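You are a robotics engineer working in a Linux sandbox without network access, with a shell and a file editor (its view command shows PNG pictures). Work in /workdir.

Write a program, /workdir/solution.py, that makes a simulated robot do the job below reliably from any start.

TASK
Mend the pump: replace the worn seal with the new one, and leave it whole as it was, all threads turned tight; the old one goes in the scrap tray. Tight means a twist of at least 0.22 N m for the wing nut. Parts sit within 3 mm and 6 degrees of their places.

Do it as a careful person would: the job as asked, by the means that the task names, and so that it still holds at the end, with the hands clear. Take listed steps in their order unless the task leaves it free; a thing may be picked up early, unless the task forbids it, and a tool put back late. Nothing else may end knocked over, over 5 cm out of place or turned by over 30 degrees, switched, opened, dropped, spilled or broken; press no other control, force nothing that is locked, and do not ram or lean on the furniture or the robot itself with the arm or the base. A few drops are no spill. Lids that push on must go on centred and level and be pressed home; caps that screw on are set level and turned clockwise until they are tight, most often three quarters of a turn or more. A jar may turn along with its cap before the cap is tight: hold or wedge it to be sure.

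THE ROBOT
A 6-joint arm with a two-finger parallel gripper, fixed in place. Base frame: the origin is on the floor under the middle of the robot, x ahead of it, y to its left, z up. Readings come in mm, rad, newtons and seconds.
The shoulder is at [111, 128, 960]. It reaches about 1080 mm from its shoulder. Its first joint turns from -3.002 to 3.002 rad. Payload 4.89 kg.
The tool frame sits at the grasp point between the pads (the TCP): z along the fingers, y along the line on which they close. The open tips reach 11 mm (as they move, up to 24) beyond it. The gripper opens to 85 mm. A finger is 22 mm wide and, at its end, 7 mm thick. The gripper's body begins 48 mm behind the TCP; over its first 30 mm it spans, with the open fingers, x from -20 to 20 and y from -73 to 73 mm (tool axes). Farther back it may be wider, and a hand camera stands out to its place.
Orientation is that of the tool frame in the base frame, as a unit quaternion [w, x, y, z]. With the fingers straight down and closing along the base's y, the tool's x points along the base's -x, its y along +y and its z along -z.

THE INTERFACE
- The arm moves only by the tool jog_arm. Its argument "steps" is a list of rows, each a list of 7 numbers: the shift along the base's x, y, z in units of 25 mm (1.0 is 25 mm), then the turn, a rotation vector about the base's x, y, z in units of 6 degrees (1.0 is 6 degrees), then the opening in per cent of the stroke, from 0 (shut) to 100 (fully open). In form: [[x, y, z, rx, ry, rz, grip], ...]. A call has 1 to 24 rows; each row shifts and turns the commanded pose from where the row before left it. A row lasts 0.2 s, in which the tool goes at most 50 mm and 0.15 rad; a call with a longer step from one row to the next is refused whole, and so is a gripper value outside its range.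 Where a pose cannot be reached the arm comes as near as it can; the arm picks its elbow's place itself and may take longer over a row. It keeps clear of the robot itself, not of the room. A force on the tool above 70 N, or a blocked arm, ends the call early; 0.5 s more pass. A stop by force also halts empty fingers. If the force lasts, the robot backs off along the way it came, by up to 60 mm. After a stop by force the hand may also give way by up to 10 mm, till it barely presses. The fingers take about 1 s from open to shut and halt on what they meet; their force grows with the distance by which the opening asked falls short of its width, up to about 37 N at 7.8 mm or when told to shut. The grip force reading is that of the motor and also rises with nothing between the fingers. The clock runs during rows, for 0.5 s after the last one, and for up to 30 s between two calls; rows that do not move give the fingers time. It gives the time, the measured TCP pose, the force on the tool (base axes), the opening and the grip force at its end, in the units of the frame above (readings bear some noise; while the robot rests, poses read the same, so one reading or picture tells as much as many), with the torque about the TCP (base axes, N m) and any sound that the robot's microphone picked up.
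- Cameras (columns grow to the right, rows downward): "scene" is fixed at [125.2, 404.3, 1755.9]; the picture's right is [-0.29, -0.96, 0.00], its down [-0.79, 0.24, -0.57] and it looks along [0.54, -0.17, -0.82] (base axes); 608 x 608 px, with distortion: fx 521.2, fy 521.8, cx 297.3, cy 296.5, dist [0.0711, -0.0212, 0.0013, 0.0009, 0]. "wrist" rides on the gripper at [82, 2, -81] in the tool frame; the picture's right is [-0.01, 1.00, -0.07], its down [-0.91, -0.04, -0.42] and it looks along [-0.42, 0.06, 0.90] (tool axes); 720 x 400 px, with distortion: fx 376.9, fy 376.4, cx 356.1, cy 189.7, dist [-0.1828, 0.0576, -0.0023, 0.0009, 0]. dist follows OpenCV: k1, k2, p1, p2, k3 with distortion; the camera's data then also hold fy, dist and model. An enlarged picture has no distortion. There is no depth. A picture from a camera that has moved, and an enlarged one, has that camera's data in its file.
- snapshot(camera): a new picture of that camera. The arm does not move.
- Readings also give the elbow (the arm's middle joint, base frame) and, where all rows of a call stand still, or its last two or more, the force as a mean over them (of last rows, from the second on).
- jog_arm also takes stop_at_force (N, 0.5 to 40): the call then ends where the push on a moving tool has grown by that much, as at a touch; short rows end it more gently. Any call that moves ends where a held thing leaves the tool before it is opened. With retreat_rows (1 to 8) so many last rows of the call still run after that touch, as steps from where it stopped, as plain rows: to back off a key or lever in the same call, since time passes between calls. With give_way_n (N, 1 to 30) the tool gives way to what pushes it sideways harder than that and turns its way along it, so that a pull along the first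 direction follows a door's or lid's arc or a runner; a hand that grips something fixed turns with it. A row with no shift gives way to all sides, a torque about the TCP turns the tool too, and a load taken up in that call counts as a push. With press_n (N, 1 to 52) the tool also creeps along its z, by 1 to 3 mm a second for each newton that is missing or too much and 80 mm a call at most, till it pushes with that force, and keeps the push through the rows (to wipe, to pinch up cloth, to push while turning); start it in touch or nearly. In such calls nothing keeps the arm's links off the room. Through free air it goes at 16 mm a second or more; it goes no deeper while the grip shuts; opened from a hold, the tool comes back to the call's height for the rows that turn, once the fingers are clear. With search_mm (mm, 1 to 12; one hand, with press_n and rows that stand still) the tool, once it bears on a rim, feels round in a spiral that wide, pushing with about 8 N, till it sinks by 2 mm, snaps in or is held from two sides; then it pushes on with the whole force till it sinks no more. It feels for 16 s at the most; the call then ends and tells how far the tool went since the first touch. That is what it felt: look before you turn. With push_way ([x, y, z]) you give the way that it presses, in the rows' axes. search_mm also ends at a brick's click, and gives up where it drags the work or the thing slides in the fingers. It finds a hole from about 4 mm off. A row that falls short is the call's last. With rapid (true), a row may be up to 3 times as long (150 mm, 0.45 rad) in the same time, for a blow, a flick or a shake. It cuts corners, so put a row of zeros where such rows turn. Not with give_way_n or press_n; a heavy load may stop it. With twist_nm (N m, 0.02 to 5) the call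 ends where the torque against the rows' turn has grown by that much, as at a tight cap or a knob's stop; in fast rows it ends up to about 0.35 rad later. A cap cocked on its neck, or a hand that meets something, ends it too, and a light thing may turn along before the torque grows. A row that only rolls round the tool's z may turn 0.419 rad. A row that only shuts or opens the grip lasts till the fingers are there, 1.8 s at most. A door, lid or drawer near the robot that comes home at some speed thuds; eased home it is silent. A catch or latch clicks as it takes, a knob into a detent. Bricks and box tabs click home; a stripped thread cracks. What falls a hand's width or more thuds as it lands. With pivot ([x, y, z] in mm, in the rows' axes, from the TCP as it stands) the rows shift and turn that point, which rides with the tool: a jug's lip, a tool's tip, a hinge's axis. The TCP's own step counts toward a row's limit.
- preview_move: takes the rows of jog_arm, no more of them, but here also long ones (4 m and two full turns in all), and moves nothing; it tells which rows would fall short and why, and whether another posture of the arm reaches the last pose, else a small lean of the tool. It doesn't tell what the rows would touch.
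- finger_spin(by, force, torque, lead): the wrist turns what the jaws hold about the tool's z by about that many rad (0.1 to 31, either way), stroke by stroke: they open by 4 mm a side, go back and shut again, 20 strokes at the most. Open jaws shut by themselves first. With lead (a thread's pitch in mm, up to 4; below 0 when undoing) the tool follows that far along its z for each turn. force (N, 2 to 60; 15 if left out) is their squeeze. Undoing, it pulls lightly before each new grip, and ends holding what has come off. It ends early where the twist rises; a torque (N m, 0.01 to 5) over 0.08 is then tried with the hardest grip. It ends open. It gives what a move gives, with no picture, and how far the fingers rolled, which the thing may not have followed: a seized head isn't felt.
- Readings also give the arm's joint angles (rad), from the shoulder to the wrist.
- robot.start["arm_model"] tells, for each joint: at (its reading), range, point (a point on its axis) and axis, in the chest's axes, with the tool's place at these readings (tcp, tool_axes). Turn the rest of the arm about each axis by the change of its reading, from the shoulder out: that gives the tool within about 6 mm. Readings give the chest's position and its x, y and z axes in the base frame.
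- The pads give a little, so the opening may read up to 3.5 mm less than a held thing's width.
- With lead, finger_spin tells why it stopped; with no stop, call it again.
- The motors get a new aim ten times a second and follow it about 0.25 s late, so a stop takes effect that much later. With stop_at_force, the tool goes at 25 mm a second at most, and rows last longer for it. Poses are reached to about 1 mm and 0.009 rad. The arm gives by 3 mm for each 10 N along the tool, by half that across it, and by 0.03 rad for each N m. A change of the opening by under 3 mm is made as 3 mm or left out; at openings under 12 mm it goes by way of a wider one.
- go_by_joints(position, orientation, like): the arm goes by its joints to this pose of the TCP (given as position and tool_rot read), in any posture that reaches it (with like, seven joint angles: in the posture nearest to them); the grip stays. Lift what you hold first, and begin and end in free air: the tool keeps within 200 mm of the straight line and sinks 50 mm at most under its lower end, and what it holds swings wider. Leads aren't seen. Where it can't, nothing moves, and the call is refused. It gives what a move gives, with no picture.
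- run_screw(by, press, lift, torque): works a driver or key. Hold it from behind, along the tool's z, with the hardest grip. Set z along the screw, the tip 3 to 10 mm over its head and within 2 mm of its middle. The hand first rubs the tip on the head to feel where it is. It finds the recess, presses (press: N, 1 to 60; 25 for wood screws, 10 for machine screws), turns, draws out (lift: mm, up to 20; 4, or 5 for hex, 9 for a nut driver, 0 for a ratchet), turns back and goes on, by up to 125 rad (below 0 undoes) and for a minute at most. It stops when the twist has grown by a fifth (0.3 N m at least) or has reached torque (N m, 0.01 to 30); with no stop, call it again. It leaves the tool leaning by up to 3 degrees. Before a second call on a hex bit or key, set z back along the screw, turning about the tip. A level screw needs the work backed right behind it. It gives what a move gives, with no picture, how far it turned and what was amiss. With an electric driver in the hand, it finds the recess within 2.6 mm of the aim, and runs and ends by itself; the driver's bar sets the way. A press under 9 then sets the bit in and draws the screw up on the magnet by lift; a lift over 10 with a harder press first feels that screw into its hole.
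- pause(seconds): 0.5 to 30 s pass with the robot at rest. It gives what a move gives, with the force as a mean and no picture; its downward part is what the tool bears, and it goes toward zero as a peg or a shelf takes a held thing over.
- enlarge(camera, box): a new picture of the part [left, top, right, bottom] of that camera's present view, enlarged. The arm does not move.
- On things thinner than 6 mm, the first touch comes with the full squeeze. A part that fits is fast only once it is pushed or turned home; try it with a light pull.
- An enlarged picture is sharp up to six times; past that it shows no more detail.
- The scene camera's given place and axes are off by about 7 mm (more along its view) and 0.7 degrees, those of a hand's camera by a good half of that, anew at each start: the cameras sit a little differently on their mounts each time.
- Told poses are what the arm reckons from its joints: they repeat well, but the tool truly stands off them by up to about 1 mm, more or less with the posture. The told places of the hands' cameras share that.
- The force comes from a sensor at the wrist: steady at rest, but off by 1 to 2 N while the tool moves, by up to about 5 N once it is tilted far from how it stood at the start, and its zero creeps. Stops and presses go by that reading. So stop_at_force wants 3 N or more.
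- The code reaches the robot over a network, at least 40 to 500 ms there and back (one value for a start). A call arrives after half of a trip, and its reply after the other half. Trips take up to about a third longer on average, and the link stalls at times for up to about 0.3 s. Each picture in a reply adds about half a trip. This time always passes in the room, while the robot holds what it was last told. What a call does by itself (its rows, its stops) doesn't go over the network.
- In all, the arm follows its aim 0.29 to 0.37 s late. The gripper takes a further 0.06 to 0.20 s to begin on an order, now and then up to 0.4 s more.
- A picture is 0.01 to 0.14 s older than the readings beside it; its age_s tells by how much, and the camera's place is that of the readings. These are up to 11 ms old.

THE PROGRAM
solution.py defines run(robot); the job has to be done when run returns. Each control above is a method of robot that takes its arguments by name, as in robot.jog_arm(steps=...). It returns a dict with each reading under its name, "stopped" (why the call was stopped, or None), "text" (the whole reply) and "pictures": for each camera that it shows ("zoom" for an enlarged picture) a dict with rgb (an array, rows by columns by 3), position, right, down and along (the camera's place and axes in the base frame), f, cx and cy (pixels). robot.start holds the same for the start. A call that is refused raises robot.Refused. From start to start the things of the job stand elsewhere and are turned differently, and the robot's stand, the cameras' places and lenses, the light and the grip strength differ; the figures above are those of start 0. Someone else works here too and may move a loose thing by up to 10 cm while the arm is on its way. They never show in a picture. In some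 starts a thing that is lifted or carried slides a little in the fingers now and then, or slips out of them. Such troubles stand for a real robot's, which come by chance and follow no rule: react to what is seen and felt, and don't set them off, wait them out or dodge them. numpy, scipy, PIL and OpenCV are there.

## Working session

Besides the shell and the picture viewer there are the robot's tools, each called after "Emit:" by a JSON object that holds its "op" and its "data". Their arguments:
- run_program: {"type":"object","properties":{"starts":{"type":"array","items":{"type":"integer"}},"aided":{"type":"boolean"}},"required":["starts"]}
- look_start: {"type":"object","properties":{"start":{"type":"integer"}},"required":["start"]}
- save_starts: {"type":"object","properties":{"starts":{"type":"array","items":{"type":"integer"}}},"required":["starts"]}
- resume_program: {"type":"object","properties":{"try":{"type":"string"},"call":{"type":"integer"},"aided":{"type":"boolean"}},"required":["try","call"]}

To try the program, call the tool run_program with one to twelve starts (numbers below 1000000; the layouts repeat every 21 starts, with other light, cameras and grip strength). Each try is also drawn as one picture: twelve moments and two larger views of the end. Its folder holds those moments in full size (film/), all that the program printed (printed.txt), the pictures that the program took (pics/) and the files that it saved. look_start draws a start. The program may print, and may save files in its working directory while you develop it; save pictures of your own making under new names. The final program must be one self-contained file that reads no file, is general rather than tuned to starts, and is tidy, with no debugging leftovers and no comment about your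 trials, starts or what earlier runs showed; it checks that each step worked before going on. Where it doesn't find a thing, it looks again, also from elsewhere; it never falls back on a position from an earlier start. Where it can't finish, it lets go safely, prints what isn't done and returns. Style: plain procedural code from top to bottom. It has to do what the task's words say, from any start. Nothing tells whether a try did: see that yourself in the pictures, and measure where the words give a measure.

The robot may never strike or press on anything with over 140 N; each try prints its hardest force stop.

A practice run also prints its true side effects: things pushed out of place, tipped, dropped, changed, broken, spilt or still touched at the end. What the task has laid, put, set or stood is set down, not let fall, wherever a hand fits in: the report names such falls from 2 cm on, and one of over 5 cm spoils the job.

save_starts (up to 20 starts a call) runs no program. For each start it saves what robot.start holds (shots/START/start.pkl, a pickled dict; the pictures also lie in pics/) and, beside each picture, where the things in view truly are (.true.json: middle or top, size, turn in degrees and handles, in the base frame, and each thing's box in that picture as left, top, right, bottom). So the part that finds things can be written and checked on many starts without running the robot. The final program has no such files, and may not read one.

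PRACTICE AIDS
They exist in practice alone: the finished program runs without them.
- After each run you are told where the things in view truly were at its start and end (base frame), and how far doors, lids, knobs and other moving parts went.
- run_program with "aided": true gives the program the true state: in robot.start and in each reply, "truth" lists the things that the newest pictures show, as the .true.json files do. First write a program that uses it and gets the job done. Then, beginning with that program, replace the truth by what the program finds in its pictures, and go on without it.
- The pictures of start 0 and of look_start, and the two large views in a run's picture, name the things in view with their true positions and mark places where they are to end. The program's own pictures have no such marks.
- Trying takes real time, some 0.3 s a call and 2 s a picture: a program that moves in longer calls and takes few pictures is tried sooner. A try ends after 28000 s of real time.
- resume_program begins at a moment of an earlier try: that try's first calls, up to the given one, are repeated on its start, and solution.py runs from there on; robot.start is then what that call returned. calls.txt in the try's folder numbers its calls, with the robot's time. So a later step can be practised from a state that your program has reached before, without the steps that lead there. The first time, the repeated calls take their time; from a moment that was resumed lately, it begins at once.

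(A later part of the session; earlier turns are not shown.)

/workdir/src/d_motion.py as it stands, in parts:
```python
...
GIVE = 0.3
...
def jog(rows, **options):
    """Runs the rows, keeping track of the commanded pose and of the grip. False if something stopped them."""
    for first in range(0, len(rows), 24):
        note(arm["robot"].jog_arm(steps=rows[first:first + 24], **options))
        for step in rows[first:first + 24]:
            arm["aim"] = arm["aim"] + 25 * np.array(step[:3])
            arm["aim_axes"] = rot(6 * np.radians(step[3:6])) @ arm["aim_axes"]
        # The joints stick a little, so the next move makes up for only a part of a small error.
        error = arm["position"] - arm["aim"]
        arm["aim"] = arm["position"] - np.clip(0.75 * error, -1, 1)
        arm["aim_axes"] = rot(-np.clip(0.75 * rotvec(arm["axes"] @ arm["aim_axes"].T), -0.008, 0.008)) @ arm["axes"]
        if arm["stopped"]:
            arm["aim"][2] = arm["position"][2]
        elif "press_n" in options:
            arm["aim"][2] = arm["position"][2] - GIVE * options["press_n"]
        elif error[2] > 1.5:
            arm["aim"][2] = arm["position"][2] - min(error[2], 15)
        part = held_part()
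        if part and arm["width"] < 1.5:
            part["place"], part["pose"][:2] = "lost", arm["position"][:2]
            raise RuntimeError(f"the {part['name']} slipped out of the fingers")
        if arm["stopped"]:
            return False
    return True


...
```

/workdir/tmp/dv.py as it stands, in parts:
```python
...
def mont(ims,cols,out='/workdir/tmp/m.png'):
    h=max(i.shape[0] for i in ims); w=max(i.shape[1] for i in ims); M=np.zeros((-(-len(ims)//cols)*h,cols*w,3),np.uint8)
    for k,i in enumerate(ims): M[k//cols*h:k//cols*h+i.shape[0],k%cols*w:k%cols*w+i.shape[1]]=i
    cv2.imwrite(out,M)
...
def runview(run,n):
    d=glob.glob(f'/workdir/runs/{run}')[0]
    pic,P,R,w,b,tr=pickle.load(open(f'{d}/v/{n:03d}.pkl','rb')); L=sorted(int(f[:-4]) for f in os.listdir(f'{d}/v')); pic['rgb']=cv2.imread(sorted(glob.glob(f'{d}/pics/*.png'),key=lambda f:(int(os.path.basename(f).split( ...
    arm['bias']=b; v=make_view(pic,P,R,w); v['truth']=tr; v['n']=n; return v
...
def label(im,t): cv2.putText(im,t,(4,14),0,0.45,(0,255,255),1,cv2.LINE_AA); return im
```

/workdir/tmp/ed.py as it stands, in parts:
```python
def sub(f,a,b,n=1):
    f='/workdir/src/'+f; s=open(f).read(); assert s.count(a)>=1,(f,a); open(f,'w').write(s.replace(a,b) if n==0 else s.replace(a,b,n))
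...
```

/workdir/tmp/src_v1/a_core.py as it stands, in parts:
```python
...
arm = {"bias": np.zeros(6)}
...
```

```bash
cd /workdir && cat src/g_handle.py
```

```text
# ---------------------------------------------------------------- seeing parts

def picture_of(part, pose, margin):
    return close_up(pose[:3] + 0.6 * part["height"] * axes_of(pose)[:, 2], part["radius"] + margin)


def all_turns(shape, pose, count):
    """The pose at evenly spread turns, as far as they make the shape look different."""
    return [turned(pose, shape["repeat"] * (i / count - 0.5)) for i in range(count if shape["repeat"] else 1)]


def recognise(part, reach):
    """Looks for the part standing within reach mm of where it is thought to be, and corrects its pose."""
    shape, pose = part["shape"], part["pose"]
    views = [picture_of(part, pose, reach + 4)]
    if reach > 5:
        pose = search(views, shape, all_turns(shape, pose, 12), reach, 0.8)[0]
        pose = search(views, shape, all_turns(shape, pose, 48), 0.5, 0.5)[0]
    else:
        pose = search(views, shape, [pose], reach, 0.6)[0]
    pose = fit(views, shape, pose, [2, 2, 0, 0, 0, 0.2, 0], 1.3)
    if support(views, shape, pose) < 0.4:
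        return False
    part["pose"] = pose
    return True


def find_on_pump(part):
    """Looks for the part anywhere along its shaft or stud, and notes its pose."""
    shape, seat, entry = part["shape"], seat_of(part), entry_of(part)
    views = [picture_of(part, raised(seat, entry / 2), 4 + entry / 2)]
    poses = all_turns(shape, seat, 18) if shape is NUT else [seat]
    guesses = [raised(pose, height) for height in np.arange(-1, entry + 1) for pose in poses]
    pose = fit(views, shape, search(views, shape, guesses, 0, 0.8)[0], [0.05, 0.05, 2, 0, 0, 0.1, 0], 1.2)
    if support(views, shape, pose, 0.7) < 0.45:
        return False
    part["pose"], part["place"] = pose if shape is NUT or pose[2] > seat[2] + 3 else seat, "pump"
    return True


def obstacles(but):
    """Upright cylinders (x, y, top, radius) round the pump and the parts on the table."""
    pump = work["pump"]
    pieces = [((0, 0, 121), 71), ((52, 0, 105), 36), ((0, 0, 176), 52), ((0, 0, INLET_TOP), 21), ((-65, 0, 166), 21)]
    pieces += [(stud + 199 * UP, 18) for stud in STUDS]
    found = [(*placed(pump, top), radius * pump[6]) for top, radius in pieces]
    found += [(*(part["pose"][:3] + part["height"] * UP), part["radius"]) for part in work["parts"].values()
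              if part["place"] in ("table", "tray") and part is not but]
    return np.array(found)


def could_lie_at(part, view, places):
    """Which places are on the table top and not hidden by other things in this view."""
    cells = np.clip(np.round((places - GRID[0, 0])[:, :2] / CELL).astype(int), 0, np.array(GRID.shape[:2]) - 1)
    possible = ndimage.binary_fill_holes(work["bare"])[tuple(cells.T)] | (apart(places, work["tray"]) < 60)
    possible &= in_sight(view, places)
    for x, y, top, radius in obstacles(part):
        for share in np.linspace(0, (top - work["table"]) / (view["eye"][2] - work["table"]), 8):
            possible &= apart(places + share * (view["eye"] - places), np.array([x, y])) > radius
    return possible


def find_again(part):
    """Looks for a part that fell or was moved: on the pump if it was lost there, then on the table round about."""
    last = np.array([*part["pose"][:2], work["table"], 0, 0, *part["pose"][5:]])
    if apart(last, seat_of(part)) < 12:
        look_at_pump()
        if find_on_pump(part):
            return
    arm["opening"] = FULL_OPENING
    for view in look_round(last):
        guesses = all_turns(part["shape"], last, 4)
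        for pose in search([view], part["shape"], guesses, 220, 2, 3, lambda places: could_lie_at(part, view, places)):
            part["pose"] = pose
            if recognise(part, 10):
                part["place"] = "table"
                return
    part["pose"] = last
    raise RuntimeError(f"the {part['name']} was not found")


# ---------------------------------------------------------------- handling parts

def awkwardness(position, axes, part):
    """A cost for a hand pose by the table: infinite if it is out of reach or touches something."""
    stretch, normal, _ = arm_plane(position, axes[:, 2])
    roll = roll_of(position, axes)
    if stretch > REACH or abs(roll) > ROLL_LIMIT:
        return np.inf
    centres, radii = arm_balls(position, axes)
    things = obstacles(part)
    beside, over = apart(centres[:, None], things) - things[:, 3], centres[:, None, 2] - things[:, 2]
    room = (np.hypot(beside.clip(0), over.clip(0)).min(1) - radii).min()
    room = min(room, (centres[:, 2] - radii - work["table"])[radii > 21].min())
    if room < 2:
        return np.inf
    inward = max(axes[:, 2] @ np.cross(UP, normal), 0)
    return 4 * max(25 - room, 0) + 5 * abs(roll) + 60 * np.arccos(min(-axes[2, 2], 1)) + 300 * inward


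def hand_for(part, pose):
    """The hand pose that puts the held part at this pose."""
    offset, axes = part["hold"]
    hand = axes_of(pose) @ axes.T
    return pose[:3] - hand @ offset, hand


def pose_from(foot, axes, scale):
    lean = np.cross(UP, axes[:, 2])
    tilt = lean * np.arctan2(np.linalg.norm(lean), axes[2, 2]) / max(np.linalg.norm(lean), 1e-9)
    level = rot(-tilt) @ axes
    return np.array([*foot, *tilt[:2], np.arctan2(level[1, 0], level[0, 0]), scale])


def held_pose(part):
    offset, axes = part["hold"]
    return pose_from(arm["position"] + arm["axes"] @ offset, arm["axes"] @ axes, part["pose"][6])


def note_hold(part, pose):
    part["hold"] = (pose[:3] - arm["position"]) @ arm["axes"], arm["axes"].T @ axes_of(pose)
    part["place"] = "hand"


def gripping(part):
    return 0.7 * part["width"] < arm["width"] < part["width"] + 4


def slid_pose(part, views, shape):
    """The best match for a held part that may have slid and swung in the fingers."""
    pose = held_pose(part)
    pads = pose[:3] + (part["tips"] + 5) * axes_of(pose)[:, 2]
    swings = [rot(angle * arm["axes"][:, 1]) for angle in np.arange(-4, 5) * 0.07]
    guesses = [pose_from(pads + swing @ (pose[:3] - pads) - drop * UP, swing @ axes_of(pose), pose[6])
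               for swing in swings for drop in (0, 3, 6)]
    return fit(views, shape, search(views, shape, guesses, 6, 0.6)[0], [1, 1, 2, 0.05, 0.05, 0.1, 0], 1.2)


def look_in_hand(part, just_gripped=False):
    """Measures how the part sits in the fingers. False if it cannot be made out."""
    pose, shape = held_pose(part), part["shape"]
    views = [picture_of(part, pose, 9)]
    if shape is SEAL:
        squash = min((arm["width"] + 0.5) / part["width"], 1)
        shape = dict(shape, edges=shape["edges"] * [1, squash, 1, 1, squash, 1])
    guesses = [turned(pose, yaw) for yaw in (np.arange(-5, 6) * 0.09 if shape is NUT else [0])]
    pose = fit(views, shape, search(views, shape, guesses, 1.5, 0.3)[0], [0.3, 0.3, 0.05, 0.01, 0.01, 0.1, 0], 0.8)
    match = support(views, shape, pose)
    if just_gripped:
        part["match"] = match
    elif match < 0.7 * part["match"]:
        slid = slid_pose(part, views, shape)
        match, pose = max((match, pose), (support(views, shape, slid), slid), key=lambda trial: trial[0])
    if match > 0.35:
        note_hold(part, pose)
    return match > 0.35


def require_square(part):
    """Makes sure that the part sits straight enough in the fingers to be fitted; a nut also has to turn true."""
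    offset, axes = part["hold"]
    aside, tilt = (1.5, 0.06) if part["shape"] is NUT else (7, 0.16)
    if np.hypot(*offset[:2]) > aside + tilt * part["tips"] or np.hypot(*axes[:2, 2]) > tilt or not gripping(part):
        raise RuntimeError(f"the {part['name']} sits askew in the fingers")


def open_width(part):
    return part["width"] + (17 if part["shape"] is NUT else 14)


def release(part, place):
    part["place"] = place
    set_opening(open_width(part))


def grip_at(part, axes):
    """The hand pose with these axes that grips the part; a leaning hand keeps its lower corner as high."""
    lean = np.hypot(*axes[:2, 2])
    tips = part["pose"][:3] + (part["tips"] + 11 * abs(axes[2, 0])) * UP + 4 * lean * axes[:, 2] * [1, 1, 0]
    return tips - tip_depth(part["width"]) * axes[:, 2], axes


def grip_on_table(part):
    """The best hand pose for a part on the table: upright if that can be reached, else leaning."""
    yaws = part["pose"][5] + np.arange(0, TURN, np.pi if part["shape"]["repeat"] else TURN / 72)
    for leans in ([0], np.arange(-1.15, 1.16, 0.05)):
        grips = [grip_at(part, pointing_down(yaw) @ rot([0, lean, 0])) for yaw in yaws for lean in leans]
        costs = [awkwardness(*grip, part) for grip in grips]
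        if np.isfinite(min(costs)):
            return grips[int(np.argmin(costs))]
    raise RuntimeError(f"the {part['name']} cannot be reached")


def require_seen(part, seen):
    if not seen:
        part["place"] = "lost"
        raise RuntimeError(f"the {part['name']} is not where it was")


def grasp(part, axes):
    """Comes down round the part, looks at it once more and shuts the fingers, which centre it between them."""
    position = grip_at(part, axes)[0]
    arm["opening"] = open_width(part)
    move(position + (part["height"] - part["tips"] + 6) * UP, axes)
    if touches(position, axes, 5, 8):
        raise RuntimeError(f"the fingers met something beside the {part['name']}")
    require_seen(part, recognise(part, 3))
    settle(*grip_at(part, axes), 0.5)
    set_opening(0)
    require_seen(part, gripping(part))
    pose = part["pose"].copy()
    pose[:3] -= arm["axes"][:, 1] * ((pose[:3] - arm["position"]) @ arm["axes"][:, 1])
    if not part["shape"]["repeat"]:
        pose[5] = np.arctan2(arm["axes"][1, 1], arm["axes"][0, 1]) + TURN / 4
    note_hold(part, pose)
    look_in_hand(part, just_gripped=True)


def pick_up(part):
    position, axes = grip_on_table(part)
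    arm["opening"] = max(open_width(part), 45)
    travel(position + 50 * UP, axes)
    require_seen(part, recognise(part, 14))
    position, axes = grip_on_table(part)
    if np.linalg.norm(rotvec(axes @ arm["axes"].T)) > 0.7:
        travel(position + 50 * UP, axes)
    grasp(part, axes)
    rise(20, pace=10)


def free_spot(part):
    """A pose on the bare table for the held part, near the pump, with room for the part and the arm."""
    room = ndimage.distance_transform_edt(work["bare"]) * CELL
    room = np.minimum(room, apart(GRID, work["tray"]) - 80)
    for x, y, _, radius in obstacles(part):
        room = np.minimum(room, apart(GRID, np.array([x, y])) - radius)
    room -= part["radius"]
    cost = apart(GRID, work["pump"]) - 4 * np.minimum(room, 45)
    usable = (room > 22) & (apart(GRID, work["pump"]) > 140) & (np.abs(apart(GRID, SHOULDER) - 665) < 200)
    best = np.inf, None
    for place in peaks(np.where(usable, -cost, -1e4), 40, 28, -1e4):
        place_cost = cost[apart(GRID, place) < 1][0]
        if place_cost > best[0]:
            break
        for yaw in np.arange(0, TURN, TURN / 24):
            pose = np.array([*place[:2], work["table"], 0, 0, yaw, part["pose"][6]])
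            best = min(best, (place_cost + 2 * awkwardness(*hand_for(part, pose), part), pose), key=lambda b: b[0])
    if best[1] is None:
        raise RuntimeError(f"there is no room to put the {part['name']} down")
    return best[1]


def carry(part, pose):
    travel(*hand_for(part, pose), hanging=part["hold"][0][2])


def set_down(part, pose):
    """Stands the held part at this pose, feeling for the surface before letting go."""
    carry(part, raised(pose, 40))
    look_in_hand(part)
    if not (touches(*hand_for(part, raised(pose, 6)), 5, 6) or touches(*hand_for(part, raised(pose, -7)), 1.5, 4.5)):
        work["bare"] &= apart(GRID, pose) > 60
        raise RuntimeError(f"no surface was felt under the {part['name']}")
    if held_pose(part)[2] > pose[2] + 10:
        work["bare"] &= apart(GRID, pose) > 60
        raise RuntimeError(f"something is in the way of the {part['name']}")
    part["pose"] = np.array([*held_pose(part)[:2], pose[2], 0, 0, *held_pose(part)[5:]])
    release(part, "table")
    rise(35, pace=20)


def park(part):
    set_down(part, free_spot(part))
```

```bash
cd /workdir && cat src/h_job.py src/z_dev.py; cat tmp/L tmp/S tmp/dv.py tmp/see.py
```

```text
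# ---------------------------------------------------------------- parts on the shaft

NUDGES = [np.zeros(3)] * 2 + [radius * heading(i * TURN / count) for radius, count in ((0.6, 4), (1.1, 6), (1.8, 8))
                              for i in range(count)]


def lift_off(part):
    """Draws a part straight up off the shaft or the studs."""
    look_at_pump()
    require_seen(part, find_on_pump(part))
    grasp(part, shaft_axes())
    rise(seat_of(part)[2] + entry_of(part) + 12 - part["pose"][2], pace=5)


def hold_over(part, goal):
    """Carries the part to above its goal on the pump, and checks both the grip and the pump there."""
    require_square(part)
    carry(part, raised(goal(part), entry_of(part) + 28))
    if not look_in_hand(part):
        raise RuntimeError(f"the {part['name']} cannot be made out in the fingers")
    require_square(part)
    if part["shape"] is not CASING:
        check_pump()


def lower_over(part, goal, sink, force):
    """Lowers the held part over its shaft or stud, trying beside the aim until it sinks that far past the top."""
    entry = entry_of(part)
    touches(*hand_for(part, raised(goal, entry + 3)), 5, force)
    for nudge in NUDGES:
        excess = held_pose(part)[2] - goal[2] - entry
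        if arm["stopped"] and excess > 12:
            break
        if arm["stopped"]:
            if excess > 0.8:
                note_hold(part, raised(held_pose(part), -excess))
            rise(goal[2] + entry + 4 - held_pose(part)[2], pace=4)
            look_in_hand(part)
            require_square(part)
        aim = goal + np.append(nudge, np.zeros(4))
        settle(*hand_for(part, raised(aim, entry + 2)))
        if not touches(*hand_for(part, raised(aim, -6)), 1.5, force):
            break
        if held_pose(part)[2] < goal[2] + entry - sink:
            return
    work["pump lost"] = True
    raise RuntimeError(f"the {part['name']} does not go on")


def shaft_goal(part):
    """The part's seat; a ring is turned so that the fingers pass between the studs."""
    seat = seat_of(part)
    if not part["shape"]["repeat"]:
        seat[5] = pose_from(UP, shaft_axes() @ part["hold"][1], 1)[5]
    return seat


def press_seal(seal):
    """Presses the seal home with the finger tips on either side of the shaft."""
    top, opening = seat_of(seal)[:3] + seal["height"] * UP, 16 * seal["pose"][6]
    settle(np.append(top[:2], seal["pose"][2] + seal["height"] + tip_depth(opening) + 8), shaft_axes(), 0.5)
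    set_opening(opening)
    touches(top + (tip_depth(opening) - 3) * UP, shaft_axes(), 2, 6)
    for force in (25, 50, 50):
        jog([row()] * 10, press_n=force)
        gap = arm["position"][2] - tip_depth(opening) - top[2]
        if force == 50 and gap < 1:
            break
    rise(25, pace=5)
    if abs(gap) > 2:
        raise RuntimeError("the new seal does not go home")


def put_on_shaft(part):
    hold_over(part, shaft_goal)
    goal = shaft_goal(part)
    lower_over(part, goal, 1.2 if part["shape"] is SEAL else 4, 6)
    if held_pose(part)[2] > goal[2] + 1.5:
        touches(*hand_for(part, raised(goal, -7)), 2.4, 21)
    release(part, "pump")
    require_seen(part, find_on_pump(part))
    if part["shape"] is SEAL:
        press_seal(part)
    elif part["pose"][2] > goal[2] + 3:
        raise RuntimeError(f"the {part['name']} is not down on its seat")
    rise(40)
    look_at_pump()


# ---------------------------------------------------------------- the wing nuts

PITCH = 1.0
# The nuts are turned to this twist, safely above the 0.22 N m asked.
TIGHT = 0.36


def nut_grip(nut, roll):
    """The hand pose on a nut's hub at this roll of the wrist."""
    hub = nut["pose"][:3] + 6 * UP
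    along = at_roll(hub + 26 * UP, 0)[:, 2]
    position = hub - (tip_depth(nut["width"]) + nut["tips"] - 6 + 6 * np.hypot(*along[:2])) * along
    return position, rolled(position, along, roll)


def note_rest():
    """Notes what the force sensor reads while the hand touches nothing."""
    arm["rest"] = arm["force"][2], arm["torque"][2]


def grip_hub(nut, roll):
    note_rest()
    move(*nut_grip(nut, roll), pace=10)
    set_opening(0)


def take_new_grip(nut, roll):
    """Lets the nut go, rolls the wrist above its wings and comes down round it again."""
    above = arm["aim"] + 25 * UP
    axes = at_roll(above, arm["roll"])
    jog([row(opening=open_width(nut))] + rows_between(arm["aim"], arm["aim_axes"], above, axes)
        + roll_rows(roll - arm["roll"], axes[:, 2]))
    grip_hub(nut, roll)


def turn_nut(nut, roll, pace=0.41, **options):
    """Rolls the wrist to there, following the thread. False if the twist stopped it."""
    start = arm["roll"]
    free = jog(roll_rows(roll - start, arm["aim_axes"][:, 2], pace, PITCH * (start - roll) / TURN * UP), **options)
    nut["pose"][2] -= PITCH * (arm["roll"] - start) / (2 * ROLL_LIMIT)
    nut["pose"][5] = np.arctan2(arm["axes"][1, 0], arm["axes"][0, 0])
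    require_seen(nut, arm["width"] > 0.7 * nut["width"])
    return free


def stroke(nut, roll, **options):
    """Turns the nut as far as that roll. The first half turn swings the hand round the stud and so shows its axis."""
    if abs(roll - arm["roll"]) > np.pi:
        start = arm["position"]
        if not turn_nut(nut, arm["roll"] + np.copysign(np.pi, roll), **options):
            return False
        nut["pose"][:2] += ((start + arm["position"]) / 2 - nut_grip(nut, 0)[0])[:2]
    return turn_nut(nut, roll, **options)


def comes_off():
    """A light pull tells a free nut from one that is on its thread."""
    start = arm["position"][2]
    jog([row((4 + GIVE * max(arm["force"][2] - arm["rest"][0], 0)) * UP), row(), row()])
    return arm["force"][2] - arm["rest"][0] > -2.5 and arm["position"][2] - start > 1.5


def unscrew(nut):
    look_at_pump()
    position, axes = nut_grip(nut, 0)
    wings = heading(nut["pose"][5]) @ axes
    roll = min(np.arctan2(wings[1], wings[0]) % np.pi, ROLL_LIMIT)
    arm["opening"] = open_width(nut)
    travel(position + 35 * UP, at_roll(position + 35 * UP, roll))
    require_seen(nut, find_on_pump(nut))
    grip_hub(nut, roll)
    for _ in range(12):
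        stroke(nut, -ROLL_LIMIT)
        if nut["pose"][2] > seat_of(nut)[2] + 4.5 and comes_off():
            nut["hold"] = np.array([0, 0, tip_depth(nut["width"]) + nut["tips"]]), np.diag([1.0, -1, -1])
            nut["place"] = "hand"
            rise(12, pace=4)
            look_in_hand(nut, just_gripped=True)
            return
        take_new_grip(nut, ROLL_LIMIT)
    raise RuntimeError(f"the {nut['name']} does not come off")


def stud_goal(nut):
    """The nut's seat, with the wrist wound back for a full clockwise stroke."""
    seat = seat_of(nut)
    return pose_from(seat[:3], at_roll(seat[:3] + 38 * UP, 0.04 - ROLL_LIMIT) @ nut["hold"][1], seat[6])


def start_thread(nut):
    """Sets the held nut on its stud and turns it under a light push until a pull shows that it has caught."""
    for _ in range(3):
        hold_over(nut, stud_goal)
        goal = stud_goal(nut)
        views = [close_up(goal[:3], 18)]
        stud = fit(views, BARE_STUD, search(views, BARE_STUD, [seat_of(nut)], 2, 0.4)[0], [1, 1, 0, 0, 0, 0, 0], 0.7)
        if support(views, BARE_STUD, stud) > 0.5:
            goal[:2] = stud[:2]
        note_rest()
        lower_over(nut, goal, 1, 4.5)
        jog(roll_rows(ROLL_LIMIT - arm["roll"], arm["aim_axes"][:, 2], 0.26), press_n=7)
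        nut["pose"] = raised(goal, held_pose(nut)[2] - goal[2])
        if not comes_off():
            nut["place"] = "pump"
            return
        rise(10, pace=5)
    raise RuntimeError(f"the {nut['name']} does not catch its thread")


def tighten(nut):
    """Runs the nut down stroke by stroke; near its seat it goes step by step until the twist is enough."""
    for _ in range(12):
        take_new_grip(nut, -ROLL_LIMIT)
        if nut["pose"][2] > seat_of(nut)[2] + 1.9 * PITCH:
            stroke(nut, ROLL_LIMIT, twist_nm=0.3)
        roll, twist = arm["roll"], 0
        while roll < ROLL_LIMIT - 0.05:
            roll = min(roll + (0.38 if twist < 0.1 else 0.1), ROLL_LIMIT)
            turn_nut(nut, roll, 0.13)
            twist = arm["torque"][2] - arm["rest"][1]
            if twist > TIGHT:
                return
    raise RuntimeError(f"the {nut['name']} does not get tight")


def screw_on(nut):
    start_thread(nut)
    tighten(nut)
    release(nut, "pump")
    require_seen(nut, find_on_pump(nut))
    if nut["pose"][2] > seat_of(nut)[2] + 2.5:
        raise RuntimeError(f"the {nut['name']} jams above its seat")
    rise(45)
    look_at_pump()


# ---------------------------------------------------------------- the job

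def take(part):
    """Gets the part into the hand from wherever it is."""
    if part["place"] == "lost":
        find_again(part)
    if part["place"] != "pump":
        pick_up(part)
    elif part["shape"] is NUT:
        unscrew(part)
    else:
        lift_off(part)


def set_aside(name):
    take(work["parts"][name])
    park(work["parts"][name])


def bring_near(name):
    """Moves a part that only a leaning hand can reach to where an upright hand can take it."""
    part = work["parts"][name]
    if part["place"] == "lost" or grip_on_table(part)[1][2, 2] > -0.9999:
        set_aside(name)


def scrap(name):
    part = work["parts"][name]
    if part["place"] != "tray":
        take(part)
        find_tray()
        poses = [np.array([*work["tray"], 0, 0, yaw, part["pose"][6]]) for yaw in np.arange(0, TURN, TURN / 24)]
        set_down(part, min(poses, key=lambda pose: awkwardness(*hand_for(part, pose), part)))
    find_tray()
    part["pose"][:3] = work["tray"]
    require_seen(part, recognise(part, 32))
    part["place"] = "tray"


def mount(name):
    part = work["parts"][name]
    take(part)
    if part["shape"] is NUT:
        screw_on(part)
    else:
        put_on_shaft(part)


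STEPS = [("find the pump, the scrap tray and the new seal", find_work),
         ("bring the new seal within reach", bring_near, "new seal")]
STEPS += [(f"take off the {name}", set_aside, name) for name in (*NUTS, "casing", "impeller", "spring")]
STEPS += [("put the worn seal in the scrap tray", scrap, "worn seal")]
STEPS += [(f"fit the {name}", mount, name) for name in ("new seal", "spring", "impeller", "casing")]
STEPS += [(f"fit and tighten the {name}", mount, name) for name in reversed(NUTS)]
STEPS += [("make sure that the worn seal is still in the scrap tray", scrap, "worn seal")]


def clear_hand():
    """Sets down what the hand holds, lets go and goes up above everything."""
    part = held_part()
    if part:
        rise(65, pace=5)
        park(part)
    elif arm["opening"] == 0:
        set_opening(min(arm["width"] + 17, FULL_OPENING))
    if arm["aim"][2] < work.get("top", 0) + 40:
        rise(work["top"] + 45 - arm["aim"][2], pace=20)


def attempt(label, step, *arguments):
    """Tries a step a few times, each time afresh from where things then are. True once it has worked."""
    for again in range(5):
        try:
            if again:
                clear_hand()
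            if work.get("pump lost"):
                find_pump_again()
            step(*arguments)
            return True
        except (RuntimeError, arm["robot"].Refused) as trouble:
            print(f"While trying to {label}: {trouble}.")
    return False


def run(robot):
    work.clear()
    wake(robot)
    left = list(STEPS)
    while left and attempt(*left[0]):
        left.pop(0)
    work["pump lost"] = False
    attempt("get the hand clear", clear_hand)
    print("Not done: " + "; ".join(step[0] for step in left) + "." if left else "The pump is mended.")

# ================================================================ DEV HARNESS
import pickle, time, sys, traceback, os, inspect
np.set_printoptions(precision=2,suppress=True,linewidth=220)
DEV={'n':0,'t0':time.time(),'truth':[],'clock':0,'k':0}
def log(*a):
    with open('log.txt','a') as f: print('%4d %4.0f'%(DEV['n'],DEV['clock']),*a,file=f)
def _who():
    return '<'.join([f.function for f in inspect.stack(0)[2:9] if f.function not in ('call','jog','<lambda>','run','_w','<listcomp>','<genexpr>')][:3])
class Spy:
    def __init__(s,r): s.r=r; s.start=r.start; s.Refused=r.Refused
    def __getattr__(s,name):
        def call(**k):
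            r=getattr(s.r,name)(**k); DEV['n']+=1; DEV['clock']=r.get('clock',DEV['clock'])
            if r.get('truth'): DEV['truth']=r['truth']
            if 'position' in r:
                SK=('clock','position','tool_rot','contact_force','wrist_torque','width','grasp_force','joint angles','elbow','chest','mean force','joints allow')
                q=r['tool_rot']; R=Rotation.from_quat([q[1],q[2],q[3],q[0]]).as_matrix()
                log(_who(),np.array(r['position']),'ln %.1f rl %.2f'%(np.degrees(np.arccos(min(1,-R[2,2]))),r['joint angles'][6]),'F',r.get('mean force',r['contact_force']),'T',r['wrist_torque'],'w',r['width'],' '.join(l[:150] for l in r['text'].split('\n') if not l.startswith(SK)))
            return r
        return call
_mv=make_view
def make_view(picture,position,axes,width):
    v=_mv(picture,position,axes,width); v['n']=DEV['n']; os.makedirs('v',exist_ok=True)
    pickle.dump((dict(picture,rgb=None),position,axes,width,arm['bias'].copy(),DEV['truth']),open('v/%03d.pkl'%DEV['n'],'wb')); return v
_sup=support
def support(views,shape,pose,tolerance=0.5):
    s=_sup(views,shape,pose,tolerance); name=[k for k,v in globals().items() if v is shape and k.isupper()] or ['SEAL']
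    log('  SEE',_who(),name[0],[v['n'] for v in views],pose[:3],np.degrees(pose[3:6]),'k %.3f sup %.2f'%(pose[6],s))
    with open('sees.pkl','ab') as f: pickle.dump((views[-1]['n'],name[0],shape,pose.copy(),s),f)
    return s
def checkpoint(i):
    pickle.dump((i,DEV['n'],{k:v for k,v in arm.items() if k!='robot'},work),open('ck%02d.pkl'%i,'wb'))
    log('=== CHECKPOINT',i,'call',DEV['n'],'rt %.0f'%(time.time()-DEV['t0']),STEPS[i][0] if i<len(STEPS) else 'end')
def restore(robot):
    f=open('/workdir/tmp/resume.txt').read().strip(); best=pickle.load(open(f,'rb'))
    i,DEV['n'],a,w=best; arm.update(a,robot=robot); work.update(w); note(robot.start); log('restored',f)
    for p in work['parts'].values(): p['shape']=globals()[p['kind'].upper()]
    return i
def tr(part,near=None):
    key={'nut':'wing nut','seal':part['name']}.get(part['kind'],part['kind']); near=part['pose'] if near is None else near
    c=[t for t in DEV['truth'] if key in t['name'] and 'goal' not in t['name'] and 'centre' in t]
    if not c: return None
    t=min(c,key=lambda t:apart(np.array(t['centre']),near)); return (t['centre'],t.get('yaw'),t.get('tilt'),t.get('foot_top_z',[0])[0])
_lih=look_in_hand
def look_in_hand(part,**k):
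    r=_lih(part,**k); o,a=part['hold']; log('  HOLD',part['name'],r,o,np.degrees(a[:2,2]),'est',held_pose(part)[:3],'true',tr(part,held_pose(part))); return r
_touch=touches
def touches(p,a,pace,force):
    r=_touch(p,a,pace,force); h=held_part()
    if h and apart(p,seat_of(h))<15: log('  SINK',h['name'],r,force,(held_pose(h)-seat_of(h))[:3],'entry %.1f'%entry_of(h))
    return r
_fop=find_on_pump
def find_on_pump(part):
    r=_fop(part); log('  ONPUMP',part['name'],r,(part['pose']-seat_of(part))[:3],tr(part)); return r
_tight=tighten
def tighten(nut):
    _tight(nut); log('  TIGHT',nut['name'],'%.2f'%(arm['torque'][2]-arm['rest'][1]),'est %.1f'%(nut['pose'][2]-seat_of(nut)[2]))
_print=print
def print(*a,**k):
    if not k: log('!!!',*a)
    _print(*a,**k)
_attempt=attempt
def attempt(label,*a):
    i=[s[0] for s in STEPS].index(label) if label in [s[0] for s in STEPS] else len(STEPS)
    if i<DEV.get('first',0): return True
    if i>DEV.get('first',0): checkpoint(i)
    if i==1: log('pump',work['pump'],'bias',arm['bias'][:3],np.degrees(arm['bias'][3:]),'tray',work['tray'])
    return _attempt(label,*a)
_wake=wake
def wake(robot):
    if 'arm_model' in robot.start and robot.start['clock']<1: _wake(robot)
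    else: DEV['first']=restore(robot)
_run=run
def run(robot):
    try: _run(Spy(robot))
    except Exception:
        log(traceback.format_exc()); print(traceback.format_exc()[-150:])
#!/bin/bash
# usage: L run from to [width]
awk -v a=$2 -v b=$3 '$1>=a && $1<=b' /workdir/runs/${1/_/_start}/log.txt | sed -E 's/<<module>//; s/move<//; s/ +/ /g; s/\[ /[/g; s/, /,/g; s/stopped in row ([0-9]+): the force on the tool changed.*/STOP\1/; s/([a-z_]+<[a-z_]+)<[a-z_]+/\1/' | cut -c1-${4:-150}
#!/bin/bash
for d in /workdir/runs/$1_*; do echo -n "${d##*start}: "; grep -E "TIGHT" $d/log.txt | awk '{printf "%s/%s ",$7,$9}'; echo -n " tries:"; grep -E "SINK.*True (6|4.5)" $d/log.txt | awk '{print $4}' | uniq -c | awk '{printf " %s=%s",$2,$1}'; echo; done
import pickle, json, glob, os, sys, time
for _f in sorted(glob.glob('/workdir/src/[a-y]_*.py')): exec(compile(open(_f).read(),_f,'exec'))
np.set_printoptions(precision=2,suppress=True,linewidth=200)
def quat(q): return Rotation.from_quat([q[1],q[2],q[3],q[0]]).as_matrix()
def V(r,p): return make_view(p,np.array(r['position']),quat(r['tool_rot']),r['width'])
def load(s): return pickle.load(open(sorted(glob.glob(f'/workdir/runs/*_start{s}/data.pkl'))[0],'rb'))
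def true_pump(tr):
    mo=[t for t in tr if 'motor' in t['name']][0]; k=mo['size'][2]/185; y=np.radians(mo['yaw']+90)
    c=np.array(mo['centre'])-3.6*k*heading(y)
    n=[t['centre'] for t in tr if t['name']=='wing nut']
    if len(n)==3 and np.hypot(*(np.mean(n,0)-c)[:2])<2: c=(c+3*np.mean(n,0))/4
    return np.array([c[0],c[1],mo['foot_top_z'][0],0,0,y,k])
def draw(view,shape,pose,im=None,z=2,col=(0,0,255)):
    if im is None: im=cv2.resize(view['rgb'][...,::-1],None,fx=z,fy=z,interpolation=cv2.INTER_CUBIC).copy()
    e=visible_edges(view,shape,pose)
    for u in project(view,placed(pose,e[:,:3])): cv2.circle(im,tuple(int(x) for x in np.round(((u+0.5)*z-0.5)*8)),9,col,-1,cv2.LINE_AA,3)
    return im
def crop(view,im,X,h,z=2,size=None):
    u=(project(view,np.array(X))+0.5)*z; h=int(h*pixels_per_mm(view,X)*z)
    c=cv2.getRectSubPix(im,(2*h,2*h),(float(u[0]),float(u[1])))
    return cv2.resize(c,(size,size),interpolation=cv2.INTER_AREA if size<2*h else cv2.INTER_CUBIC) if size else c
def mont(ims,cols,out='/workdir/tmp/m.png'):
    h=max(i.shape[0] for i in ims); w=max(i.shape[1] for i in ims); M=np.zeros((-(-len(ims)//cols)*h,cols*w,3),np.uint8)
    for k,i in enumerate(ims): M[k//cols*h:k//cols*h+i.shape[0],k%cols*w:k%cols*w+i.shape[1]]=i
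    cv2.imwrite(out,M)
def fileview(path):
    j=json.load(open(path[:-4]+'.json')); j['rgb']=cv2.imread(path)[...,::-1].copy(); return j
def devcal(s):
    D=load(s); vs=[V(*x) for x in D['cal']]; t=true_pump(D['start']['truth']); arm['bias']=np.zeros(6); sh=WHOLE_PUMP
    A=[];b=[]
    for v in vs:
        q=search([v],sh,[t],12,1)[0]; X=placed(q,[0,0,200]); d=unit(X-v['eye']); M=np.eye(3)-np.outer(d,d)
        A.append(np.hstack([M,-M@v['axes'].T])); b.append(M@(X-placed(t,[0,0,200])))
    x=np.linalg.lstsq(np.vstack(A+[np.diag([.01,.01,.02,.2,.2,.2])]),np.concatenate(b+[np.zeros(6)]),rcond=None)[0]
    p=t.copy(); p[:3]+=x[:3]; arm['bias'][:3]=x[3:]
    p=fit(vs,sh,p,[1,1,3,0,0,0,0.01],2,[1,1,1,.001,.001,.001])
    p=fit(vs,sh,p,[5,5,5,0,0,0,0.05],0.8,[4,4,4,.008,.008,.008])
    dz=t[2]+150*t[6]-p[2]-150*p[6]; p[2]+=dz; arm['bias'][:3]+=vs[0]['axes']@(-dz*vs[0]['hand'][1][:,2])
    p=fit(vs,sh,p,[5,5,0,0,0,0,0],0.8,[4,4,4,.008,.008,.008])
    return p,vs
def runview(run,n):
    d=glob.glob(f'/workdir/runs/{run}')[0]
    pic,P,R,w,b,tr=pickle.load(open(f'{d}/v/{n:03d}.pkl','rb')); L=sorted(int(f[:-4]) for f in os.listdir(f'{d}/v')); pic['rgb']=cv2.imread(sorted(glob.glob(f'{d}/pics/*.png'),key=lambda f:(int(os.path.basename(f).split('_')[0]),f))[L.index(n)-len(L)])[...,::-1].copy()
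    arm['bias']=b; v=make_view(pic,P,R,w); v['truth']=tr; v['n']=n; return v
def sees(run):
    out=[]; f=open(glob.glob(f'/workdir/runs/{run}')[0]+'/sees.pkl','rb')
    while True:
        try: out.append(pickle.load(f))
        except EOFError: return out
def label(im,t): cv2.putText(im,t,(4,14),0,0.45,(0,255,255),1,cv2.LINE_AA); return im
exec(open('/workdir/tmp/dv.py').read())
# usage: see.py cols size run:n,n,... ; size 0 = whole picture
ims=[]; size=int(sys.argv[2])
for a in sys.argv[3:]:
    run,ns=a.split(':'); run=run.replace('_','_start'); S=sees(run)
    for n in map(int,ns.split(',')):
        v=runview(run,n); s=[x for x in S if x[0]==n]; im=v['rgb'][...,::-1].copy()
        for x in s[-1:]: im=draw(v,x[2],x[3],im,z=1)
        if size>0:
            u=project(v,placed(s[-1][3],s[-1][2]['edges'][:,:3].mean(0)))[0] if s else 360
            u=int(np.clip(u-200,0,im.shape[1]-400)); im=cv2.resize(im[:,u:u+400],(size,size),interpolation=cv2.INTER_AREA)
        elif size<0: im=cv2.resize(im,(-size,-size*5//9),interpolation=cv2.INTER_AREA)
        ims.append(label(im,f'{run} {n} '+('%.2f'%s[-1][4] if s else '')))
mont(ims,int(sys.argv[1]))
```

```bash
cd /workdir && grep -n '!!!' runs/021_start*/log.txt | cut -c1-200; tmp/L 021_6 140 200 170
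```

```text
runs/021_start0/log.txt:236: 204  446 !!! While trying to take off the impeller: the impeller slipped out of the fingers.
runs/021_start0/log.txt:737: 623 1175 !!! The pump is mended.
runs/021_start11/log.txt:771: 658 1098 !!! The pump is mended.
runs/021_start2/log.txt:706: 601  950 !!! The pump is mended.
runs/021_start4/log.txt:355: 300  509 !!! While trying to fit the spring: the spring is not where it was.
runs/021_start4/log.txt:740: 630 1031 !!! The pump is mended.
runs/021_start6/log.txt:193: 174  375 !!! While trying to take off the third wing nut: the third wing nut is not where it was.
runs/021_start6/log.txt:222: 195  409 !!! While trying to take off the third wing nut: the third wing nut slipped out of the fingers.
runs/021_start6/log.txt:228: 201  418 !!! While trying to take off the third wing nut: the third wing nut cannot be reached.
runs/021_start6/log.txt:229: 201  418 !!! While trying to take off the third wing nut: the third wing nut cannot be reached.
runs/021_start6/log.txt:230: 201  418 !!! While trying to take off the third wing nut: the third wing nut cannot be reached.
runs/021_start6/log.txt:232: 201  418 !!! Not done: take off the third wing nut; take off the casing; take off the impeller; take off the spring; put the worn seal in the scrap tray; fit the new seal;
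runs/021_start7/log.txt:697: 592 1011 !!! The pump is mended.
runs/021_start8/log.txt:101:  92  197 !!! While trying to take off the first wing nut: the first wing nut is not where it was.
runs/021_start8/log.txt:522: 435  788 !!! While trying to fit and tighten the third wing nut: the third wing nut slipped out of the fingers.
runs/021_start8/log.txt:541: 454  816 !!! While trying to fit and tighten the third wing nut: the third wing nut is not where it was.
runs/021_start8/log.txt:554: 468  835 !!! While trying to fit and tighten the third wing nut: the third wing nut is not where it was.
runs/021_start8/log.txt:580: 498  875 !!! While trying to fit and tighten the third wing nut: the third wing nut is not where it was.
runs/021_start8/log.txt:602: 524  904 !!! While trying to fit and tighten the third wing nut: the third wing nut was not found.
runs/021_start8/log.txt:604: 524  904 !!! Not done: fit and tighten the third wing nut; fit and tighten the second wing nut; fit and tighten the first wing nut; make sure that the worn seal is still i
runs/021_start9/log.txt:754: 647  993 !!! The pump is mended.
 140 289 set_opening<grip_hub [784.8 144.1 928.9] ln 0.2 rl 1.23 F [0.27,0.53,0.07] T [-0.03,-0.08,0.01] w 13.3 
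 141 291 turn_nut<stroke [784.7 144.5 929.4] ln 0.3 rl -1.92 F [-0.3,2.6,0.8] T [0.08,0.1,-0.03] w 13.3 
 142 293 turn_nut<stroke [784.6 144.4 929.6] ln 0.2 rl -3.02 F [-0.6,3.5,0.5] T [-0.08,-0.06,-0.04] w 13.3 
 143 298 take_new_grip<unscrew [784.1 143.7 954.9] ln 0.3 rl 3.02 F [-0.3,0.0,0.2] T [0.0,-0.06,-0.02] w 29.9 
 144 299 reaches<grip_hub [784.8 144. 929.6] ln 0.2 rl 3.02 F [-0.6,0.2,0.0] T [-0.03,-0.1,0.0] w 29.9 
 145 301 set_opening<grip_hub [784.9 144.6 929.7] ln 0.3 rl 3.02 F [-0.56,1.5,0.35] T [-0.03,-0.03,0.03] w 12.8 
 146 303 turn_nut<stroke [784.8 144.3 930.2] ln 0.4 rl -0.11 F [-0.1,3.8,0.6] T [-0.07,-0.06,-0.03] w 12.4 
 147 306 turn_nut<stroke [785. 144.1 930.8] ln 0.2 rl -3.02 F [0.0,3.4,0.7] T [0.01,-0.08,-0.04] w 12.4 
 148 311 take_new_grip<unscrew [784.6 143.1 956.8] ln 0.1 rl 3.02 F [-0.5,0.1,-0.3] T [0.0,-0.08,-0.02] w 30.4 
 149 312 reaches<grip_hub [784.6 144. 931.3] ln 0.0 rl 3.02 F [-0.2,0.3,-0.3] T [-0.04,-0.03,0.0] w 30.4 
 150 314 set_opening<grip_hub [784.4 144.2 931.4] ln 0.1 rl 3.02 F [-0.51,0.85,0.18] T [0.0,-0.06,-0.01] w 12.4 
 151 316 turn_nut<stroke [785. 144.3 932. ] ln 0.2 rl -0.12 F [0.3,0.4,0.9] T [-0.04,0.0,-0.04] w 12.4 
 152 319 turn_nut<stroke [784.9 144.3 932.4] ln 0.0 rl -3.02 F [-0.4,0.3,-0.1] T [-0.22,-0.04,-0.04] w 12.4 
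 153 323 take_new_grip<unscrew [784.7 144.5 957.9] ln 0.3 rl 3.02 F [-0.2,0.5,0.0] T [-0.05,-0.03,-0.01] w 30.4 
 154 325 reaches<grip_hub [785. 144.5 931.8] ln 0.4 rl 3.02 F [-0.3,-0.1,0.2] T [0.04,-0.06,-0.01] w 30.4 
 155 326 set_opening<grip_hub [784.9 144.5 931.8] ln 0.4 rl 3.02 F [-0.62,-0.01,0.38] T [0.01,-0.05,-0.04] w 12.4 
 156 329 turn_nut<stroke [784.7 144.4 932.3] ln 0.1 rl -0.12 F [-0.3,0.0,0.4] T [-0.02,-0.06,-0.04] w 12.4 
 157 331 turn_nut<stroke [784.9 144.2 932.7] ln 0.1 rl -3.02 F [-0.4,0.3,-0.1] T [-0.01,-0.06,-0.05] w 12.4 
 158 333 comes_off<unscrew [785. 144.1 932.8] ln 0.2 rl -3.03 F [0.07,0.0,-8.96] T [0.09,-0.11,-0.03] w 12.4 
 159 338 take_new_grip<unscrew [784.6 144.2 962.6] ln 0.2 rl 3.01 F [-0.6,0.1,-0.2] T [-0.01,-0.11,-0.01] w 30.4 
 160 340 reaches<grip_hub [784.9 144.3 936.6] ln 0.3 rl 3.02 F [-0.3,-0.4,0.1] T [0.08,-0.06,0.01] w 30.4 
 161 341 set_opening<grip_hub [785. 144.4 936.5] ln 0.2 rl 3.02 F [-0.21,0.05,0.48] T [0.02,-0.09,-0.04] w 12.4 
 162 344 turn_nut<stroke [785. 144.4 937. ] ln 0.3 rl -0.12 F [-0.6,0.5,0.4] T [-0.03,-0.09,-0.03] w 12.4 
 163 346 turn_nut<stroke [784.6 144.4 937.6] ln 0.3 rl -3.02 F [-0.7,0.0,-3.0] T [0.0,-0.07,-0.04] w 12.4 
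 164 348 comes_off<unscrew [784.6 144.4 937.7] ln 0.2 rl -3.02 F [-0.19,-0.07,-11.65] T [0.01,-0.04,-0.01] w 12.4 
 165 353 take_new_grip<unscrew [784.9 144.4 967.5] ln 0.1 rl 3.02 F [-0.4,0.2,-0.2] T [-0.01,-0.07,-0.01] w 30.4 
 166 355 reaches<grip_hub [784.6 144.4 938.3] ln 0.2 rl 3.02 F [-0.4,0.3,0.1] T [-0.02,-0.06,0.0] w 30.4 
 167 356 set_opening<grip_hub [784.7 144.4 938.4] ln 0.3 rl 3.02 F [-0.47,0.24,0.35] T [-0.01,-0.09,-0.03] w 12.4 
 168 359 turn_nut<stroke [784.9 144.3 938.6] ln 0.2 rl -0.12 F [-0.1,0.2,0.3] T [0.01,-0.1,-0.02] w 12.4 
 169 362 turn_nut<stroke [784.6 144.3 939. ] ln 0.2 rl -3.02 F [-3.0,-0.3,-2.1] T [-0.02,-0.06,-0.05] w 12.4 
 170 363 comes_off<unscrew [784.6 144.3 939. ] ln 0.2 rl -3.02 F [-0.32,0.2,-9.43] T [-0.04,-0.07,0.03] w 12.4 
 171 369 take_new_grip<unscrew [785. 144.3 968.7] ln 0.3 rl 3.02 F [0.0,0.2,0.0] T [-0.02,-0.01,-0.02] w 30.4 
 172 371 reaches<grip_hub [785.2 144.4 939.7] ln 0.2 rl 3.02 F [-0.5,0.8,0.3] T [-0.07,-0.08,0.01] w 30.4 
 173 372 set_opening<grip_hub [784.3 144.5 942.9] ln 0.3 rl 3.02 F [-1.99,0.37,3.34] T [-0.04,-0.01,0.01] w 3.6 
 174 375 turn_nut<stroke [784.5 144.4 943.3] ln 0.1 rl -0.12 F [-4.3,-0.9,6.0] T [0.02,0.02,-0.03] w 3.2 
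 174 375 !!! While trying to take off the third wing nut: the third wing nut is not where it was.
 175 377 set_opening<clear_hand [784.5 144.5 943.3] ln 0.1 rl -0.12 F [-0.5,0.01,0.2] T [0.01,-0.08,-0.02] w 20.1 
 176 378 reaches<rise [784.7 144.3 977.7] ln 0.1 rl -0.12 F [-0.3,0.0,-0.1] T [0.02,-0.06,-0.02] w 20.1 
 177 380 reaches<travel [784.8 144.5 979.2] ln 0.1 rl -0.12 F [-0.5,0.4,-0.3] T [-0.04,-0.09,-0.02] w 70.7 
 178 381 reaches<travel [793.5 198.7 1017.4] ln 0.2 rl -0.27 F [-0.6,0.1,0.3] T [0.01,-0.1,-0.01] w 70.7 
 179 381 SEE track_pump<check_pump WHOLE_PUMP [179] [793.65 198.51 741.59] [0. 0. 20.58] k 0.912 sup 0.82
 179 381 SEE track_pump<check_pump SEAL [179] [793.65 198.51 741.59] [0. 0. 20.19] k 0.912 sup 0.70
 179 381 SEE track_pump<check_pump SEAL [179] [793.65 198.51 741.59] [0. 0. 20.58] k 0.912 sup 0.64
 180 381 SEE find_on_pump<find_on_pump NUT [180] [784.31 144.41 909.22] [0. 0. 8.24] k 0.912 sup 0.80
 180 381 ONPUMP third wing nut True [0.02 0.06 7.19] ([785.0,144.0,916.0],8.0,0,907.0)
 181 384 reaches<travel [793.6 198.8 1017.8] ln 0.3 rl -0.26 F [-0.4,0.3,0.0] T [-0.03,-0.07,-0.01] w 70.7 
 182 384 SEE track_pump<check_pump WHOLE_PUMP [182] [793.62 198.6 741.59] [0. 0. 20.19] k 0.912 sup 0.81
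 182 384 SEE track_pump<check_pump SEAL [182] [793.62 198.6 741.59] [0. 0. 20.41] k 0.912 sup 0.79
 182 384 SEE track_pump<check_pump SEAL [182] [793.62 198.6 741.59] [0. 0. 20.19] k 0.912 sup 0.81
 183 390 reaches<travel [784.3 143.5 979. ] ln 0.1 rl 3.00 F [-0.3,0.4,0.4] T [-0.04,-0.04,-0.01] w 30.8 
 184 391 reaches<travel [784.4 143.5 974.7] ln 0.2 rl 3.00 F [-0.3,0.3,0.4] T [-0.04,-0.06,0.0] w 30.8 
 185 391 SEE find_on_pump<find_on_pump NUT [185] [784.48 144.38 907.77] [0. 0. 7.96] k 0.912 sup 0.94
 185 391 ONPUMP third wing nut True [0.01 -0.02 5.75] ([785.0,144.0,916.0],8.0,0,907.0)
 186 393 reaches<grip_hub [784.6 143.4 938.7] ln 0.1 rl 3.00 F [-0.5,0.2,0.0] T [-0.02,-0.09,0.0] w 30.8 
 187 395 set_opening<grip_hub [784.6 143.9 938.7] ln 0.2 rl 3.00 F [-0.46,1.52,0.36] T [0.04,-0.05,0.0] w 13.3 
 188 397 turn_nut<stroke [784.2 143.9 938.9] ln 0.3 rl -0.14 F [-2.6,1.7,0.4] T [0.04,-0.06,0.0] w 13.3 
 189 400 turn_nut<stroke [784.5 143.8 939.6] ln 0.2 rl -3.01 F [-0.6,0.8,0.0] T [0.02,-0.1,-0.02] w 13.3 
 190 401 comes_off<unscrew [784.6 144. 943.6] ln 0.2 rl -3.01 F [-0.3,0.22,0.1] T [-0.04,-0.05,-0.01] w 13.3 
 191 403 reaches<rise [784.4 143.7 955.5] ln 0.2 rl -3.01 F [-0.4,-0.1,-0.2] T [0.03,-0.06,-0.03] w 13.3 
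 192 403 SEE look_in_hand<look_in_hand NUT [192] [785.48 142.57 929.4 ] [0.07 0.42 -16.93] k 0.912 sup 0.54
 192 403 HOLD third wing nut True [1.3 0.99 26.1 ] [0.2 0.03] est [785.48 142.57 929.4 ] true ([785.0,143.0,934.0],-10.0,0,924.0)
 193 404 reaches<travel [784.4 144.2 981.1] ln 0.2 rl -3.01 F [-0.3,0.3,0.0] T [-0.03,-0.06,-0.02] w 13.3 
 194 407 reaches<travel [785. 56.9 980.5] ln 0.4 rl -1.85 F [-0.5,0.2,-0.2] T [-0.01,-0.08,0.0] w 13.3 
 195 409 reaches<travel [785.4 56.8 812.3] ln 0.4 rl -1.86 F [-0.1,0.2,0.0] T [-0.01,-0.03,-0.01] w 0.0 heard: thud stopped in row 5: the held thing left the tool; the co
 195 409 !!! While trying to take off the third wing nut: the third wing nut slipped out of the fingers.
 196 410 set_opening<clear_hand [785.3 56.7 812. ] ln 0.4 rl -1.86 F [-0.17,0.13,0.27] T [-0.02,-0.03,0.0] w 16.8 
 197 413 reaches<rise [784.5 57. 972.2] ln 0.4 rl -1.86 F [0.0,0.6,0.1] T [-0.06,-0.02,-0.01] w 16.8 
 198 414 reaches<travel [784.6 56.7 974.5] ln 0.4 rl -1.86 F [-0.3,0.6,0.2] T [-0.08,-0.05,-0.03] w 85.2 
 199 418 reaches<travel [785.3 56.8 998.3] ln 0.1 rl -0.00 F [-0.1,0.0,-0.2] T [0.01,-0.01,-0.02] w 85.2 
```

```bash
cd /workdir && cat > tmp/e1.py <<'E'
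exec(open('/workdir/tmp/ed.py').read())
sub('d_motion.py','''        elif error[2] > 1.5:
            arm["aim"][2] = arm["position"][2] - min(error[2], 15)
''','''        elif abs(error[2]) > 1.5:
            sprung = 1 + 1.6 * GIVE * abs(arm["force"][2])
            arm["aim"][2] = arm["position"][2] - np.clip(error[2], -sprung, sprung)
''')
E
cat tmp/ed.py; python3 tmp/e1.py; cat > tmp/t1.py <<'E'
exec(open('/workdir/tmp/dv.py').read())
ims=[]
for r,n in (('021_start8',439),('021_start8',468),('021_start6',200),('021_start6',201)):
    v=runview(r,n); ims.append(label(v['rgb'][...,::-1].copy(),f'{r} {n}'))
mont(ims,2)
E
python3 tmp/t1.py
```

```text
def sub(f,a,b,n=1):
    f='/workdir/src/'+f; s=open(f).read(); assert s.count(a)>=1,(f,a); open(f,'w').write(s.replace(a,b) if n==0 else s.replace(a,b,n))
def fn(f,name,new):
    import re
    f='/workdir/src/'+f; s=open(f).read(); a=s.index('\ndef '+name+'(')+1
    m=re.search(r'\n\n\n',s[a:]); b=a+m.start() if m else len(s.rstrip('\n'))
    s=s[:a]+new.strip('\n')+s[b:] if new.strip() else s[:a]+s[b:].lstrip('\n')
    open(f,'w').write(s)
```

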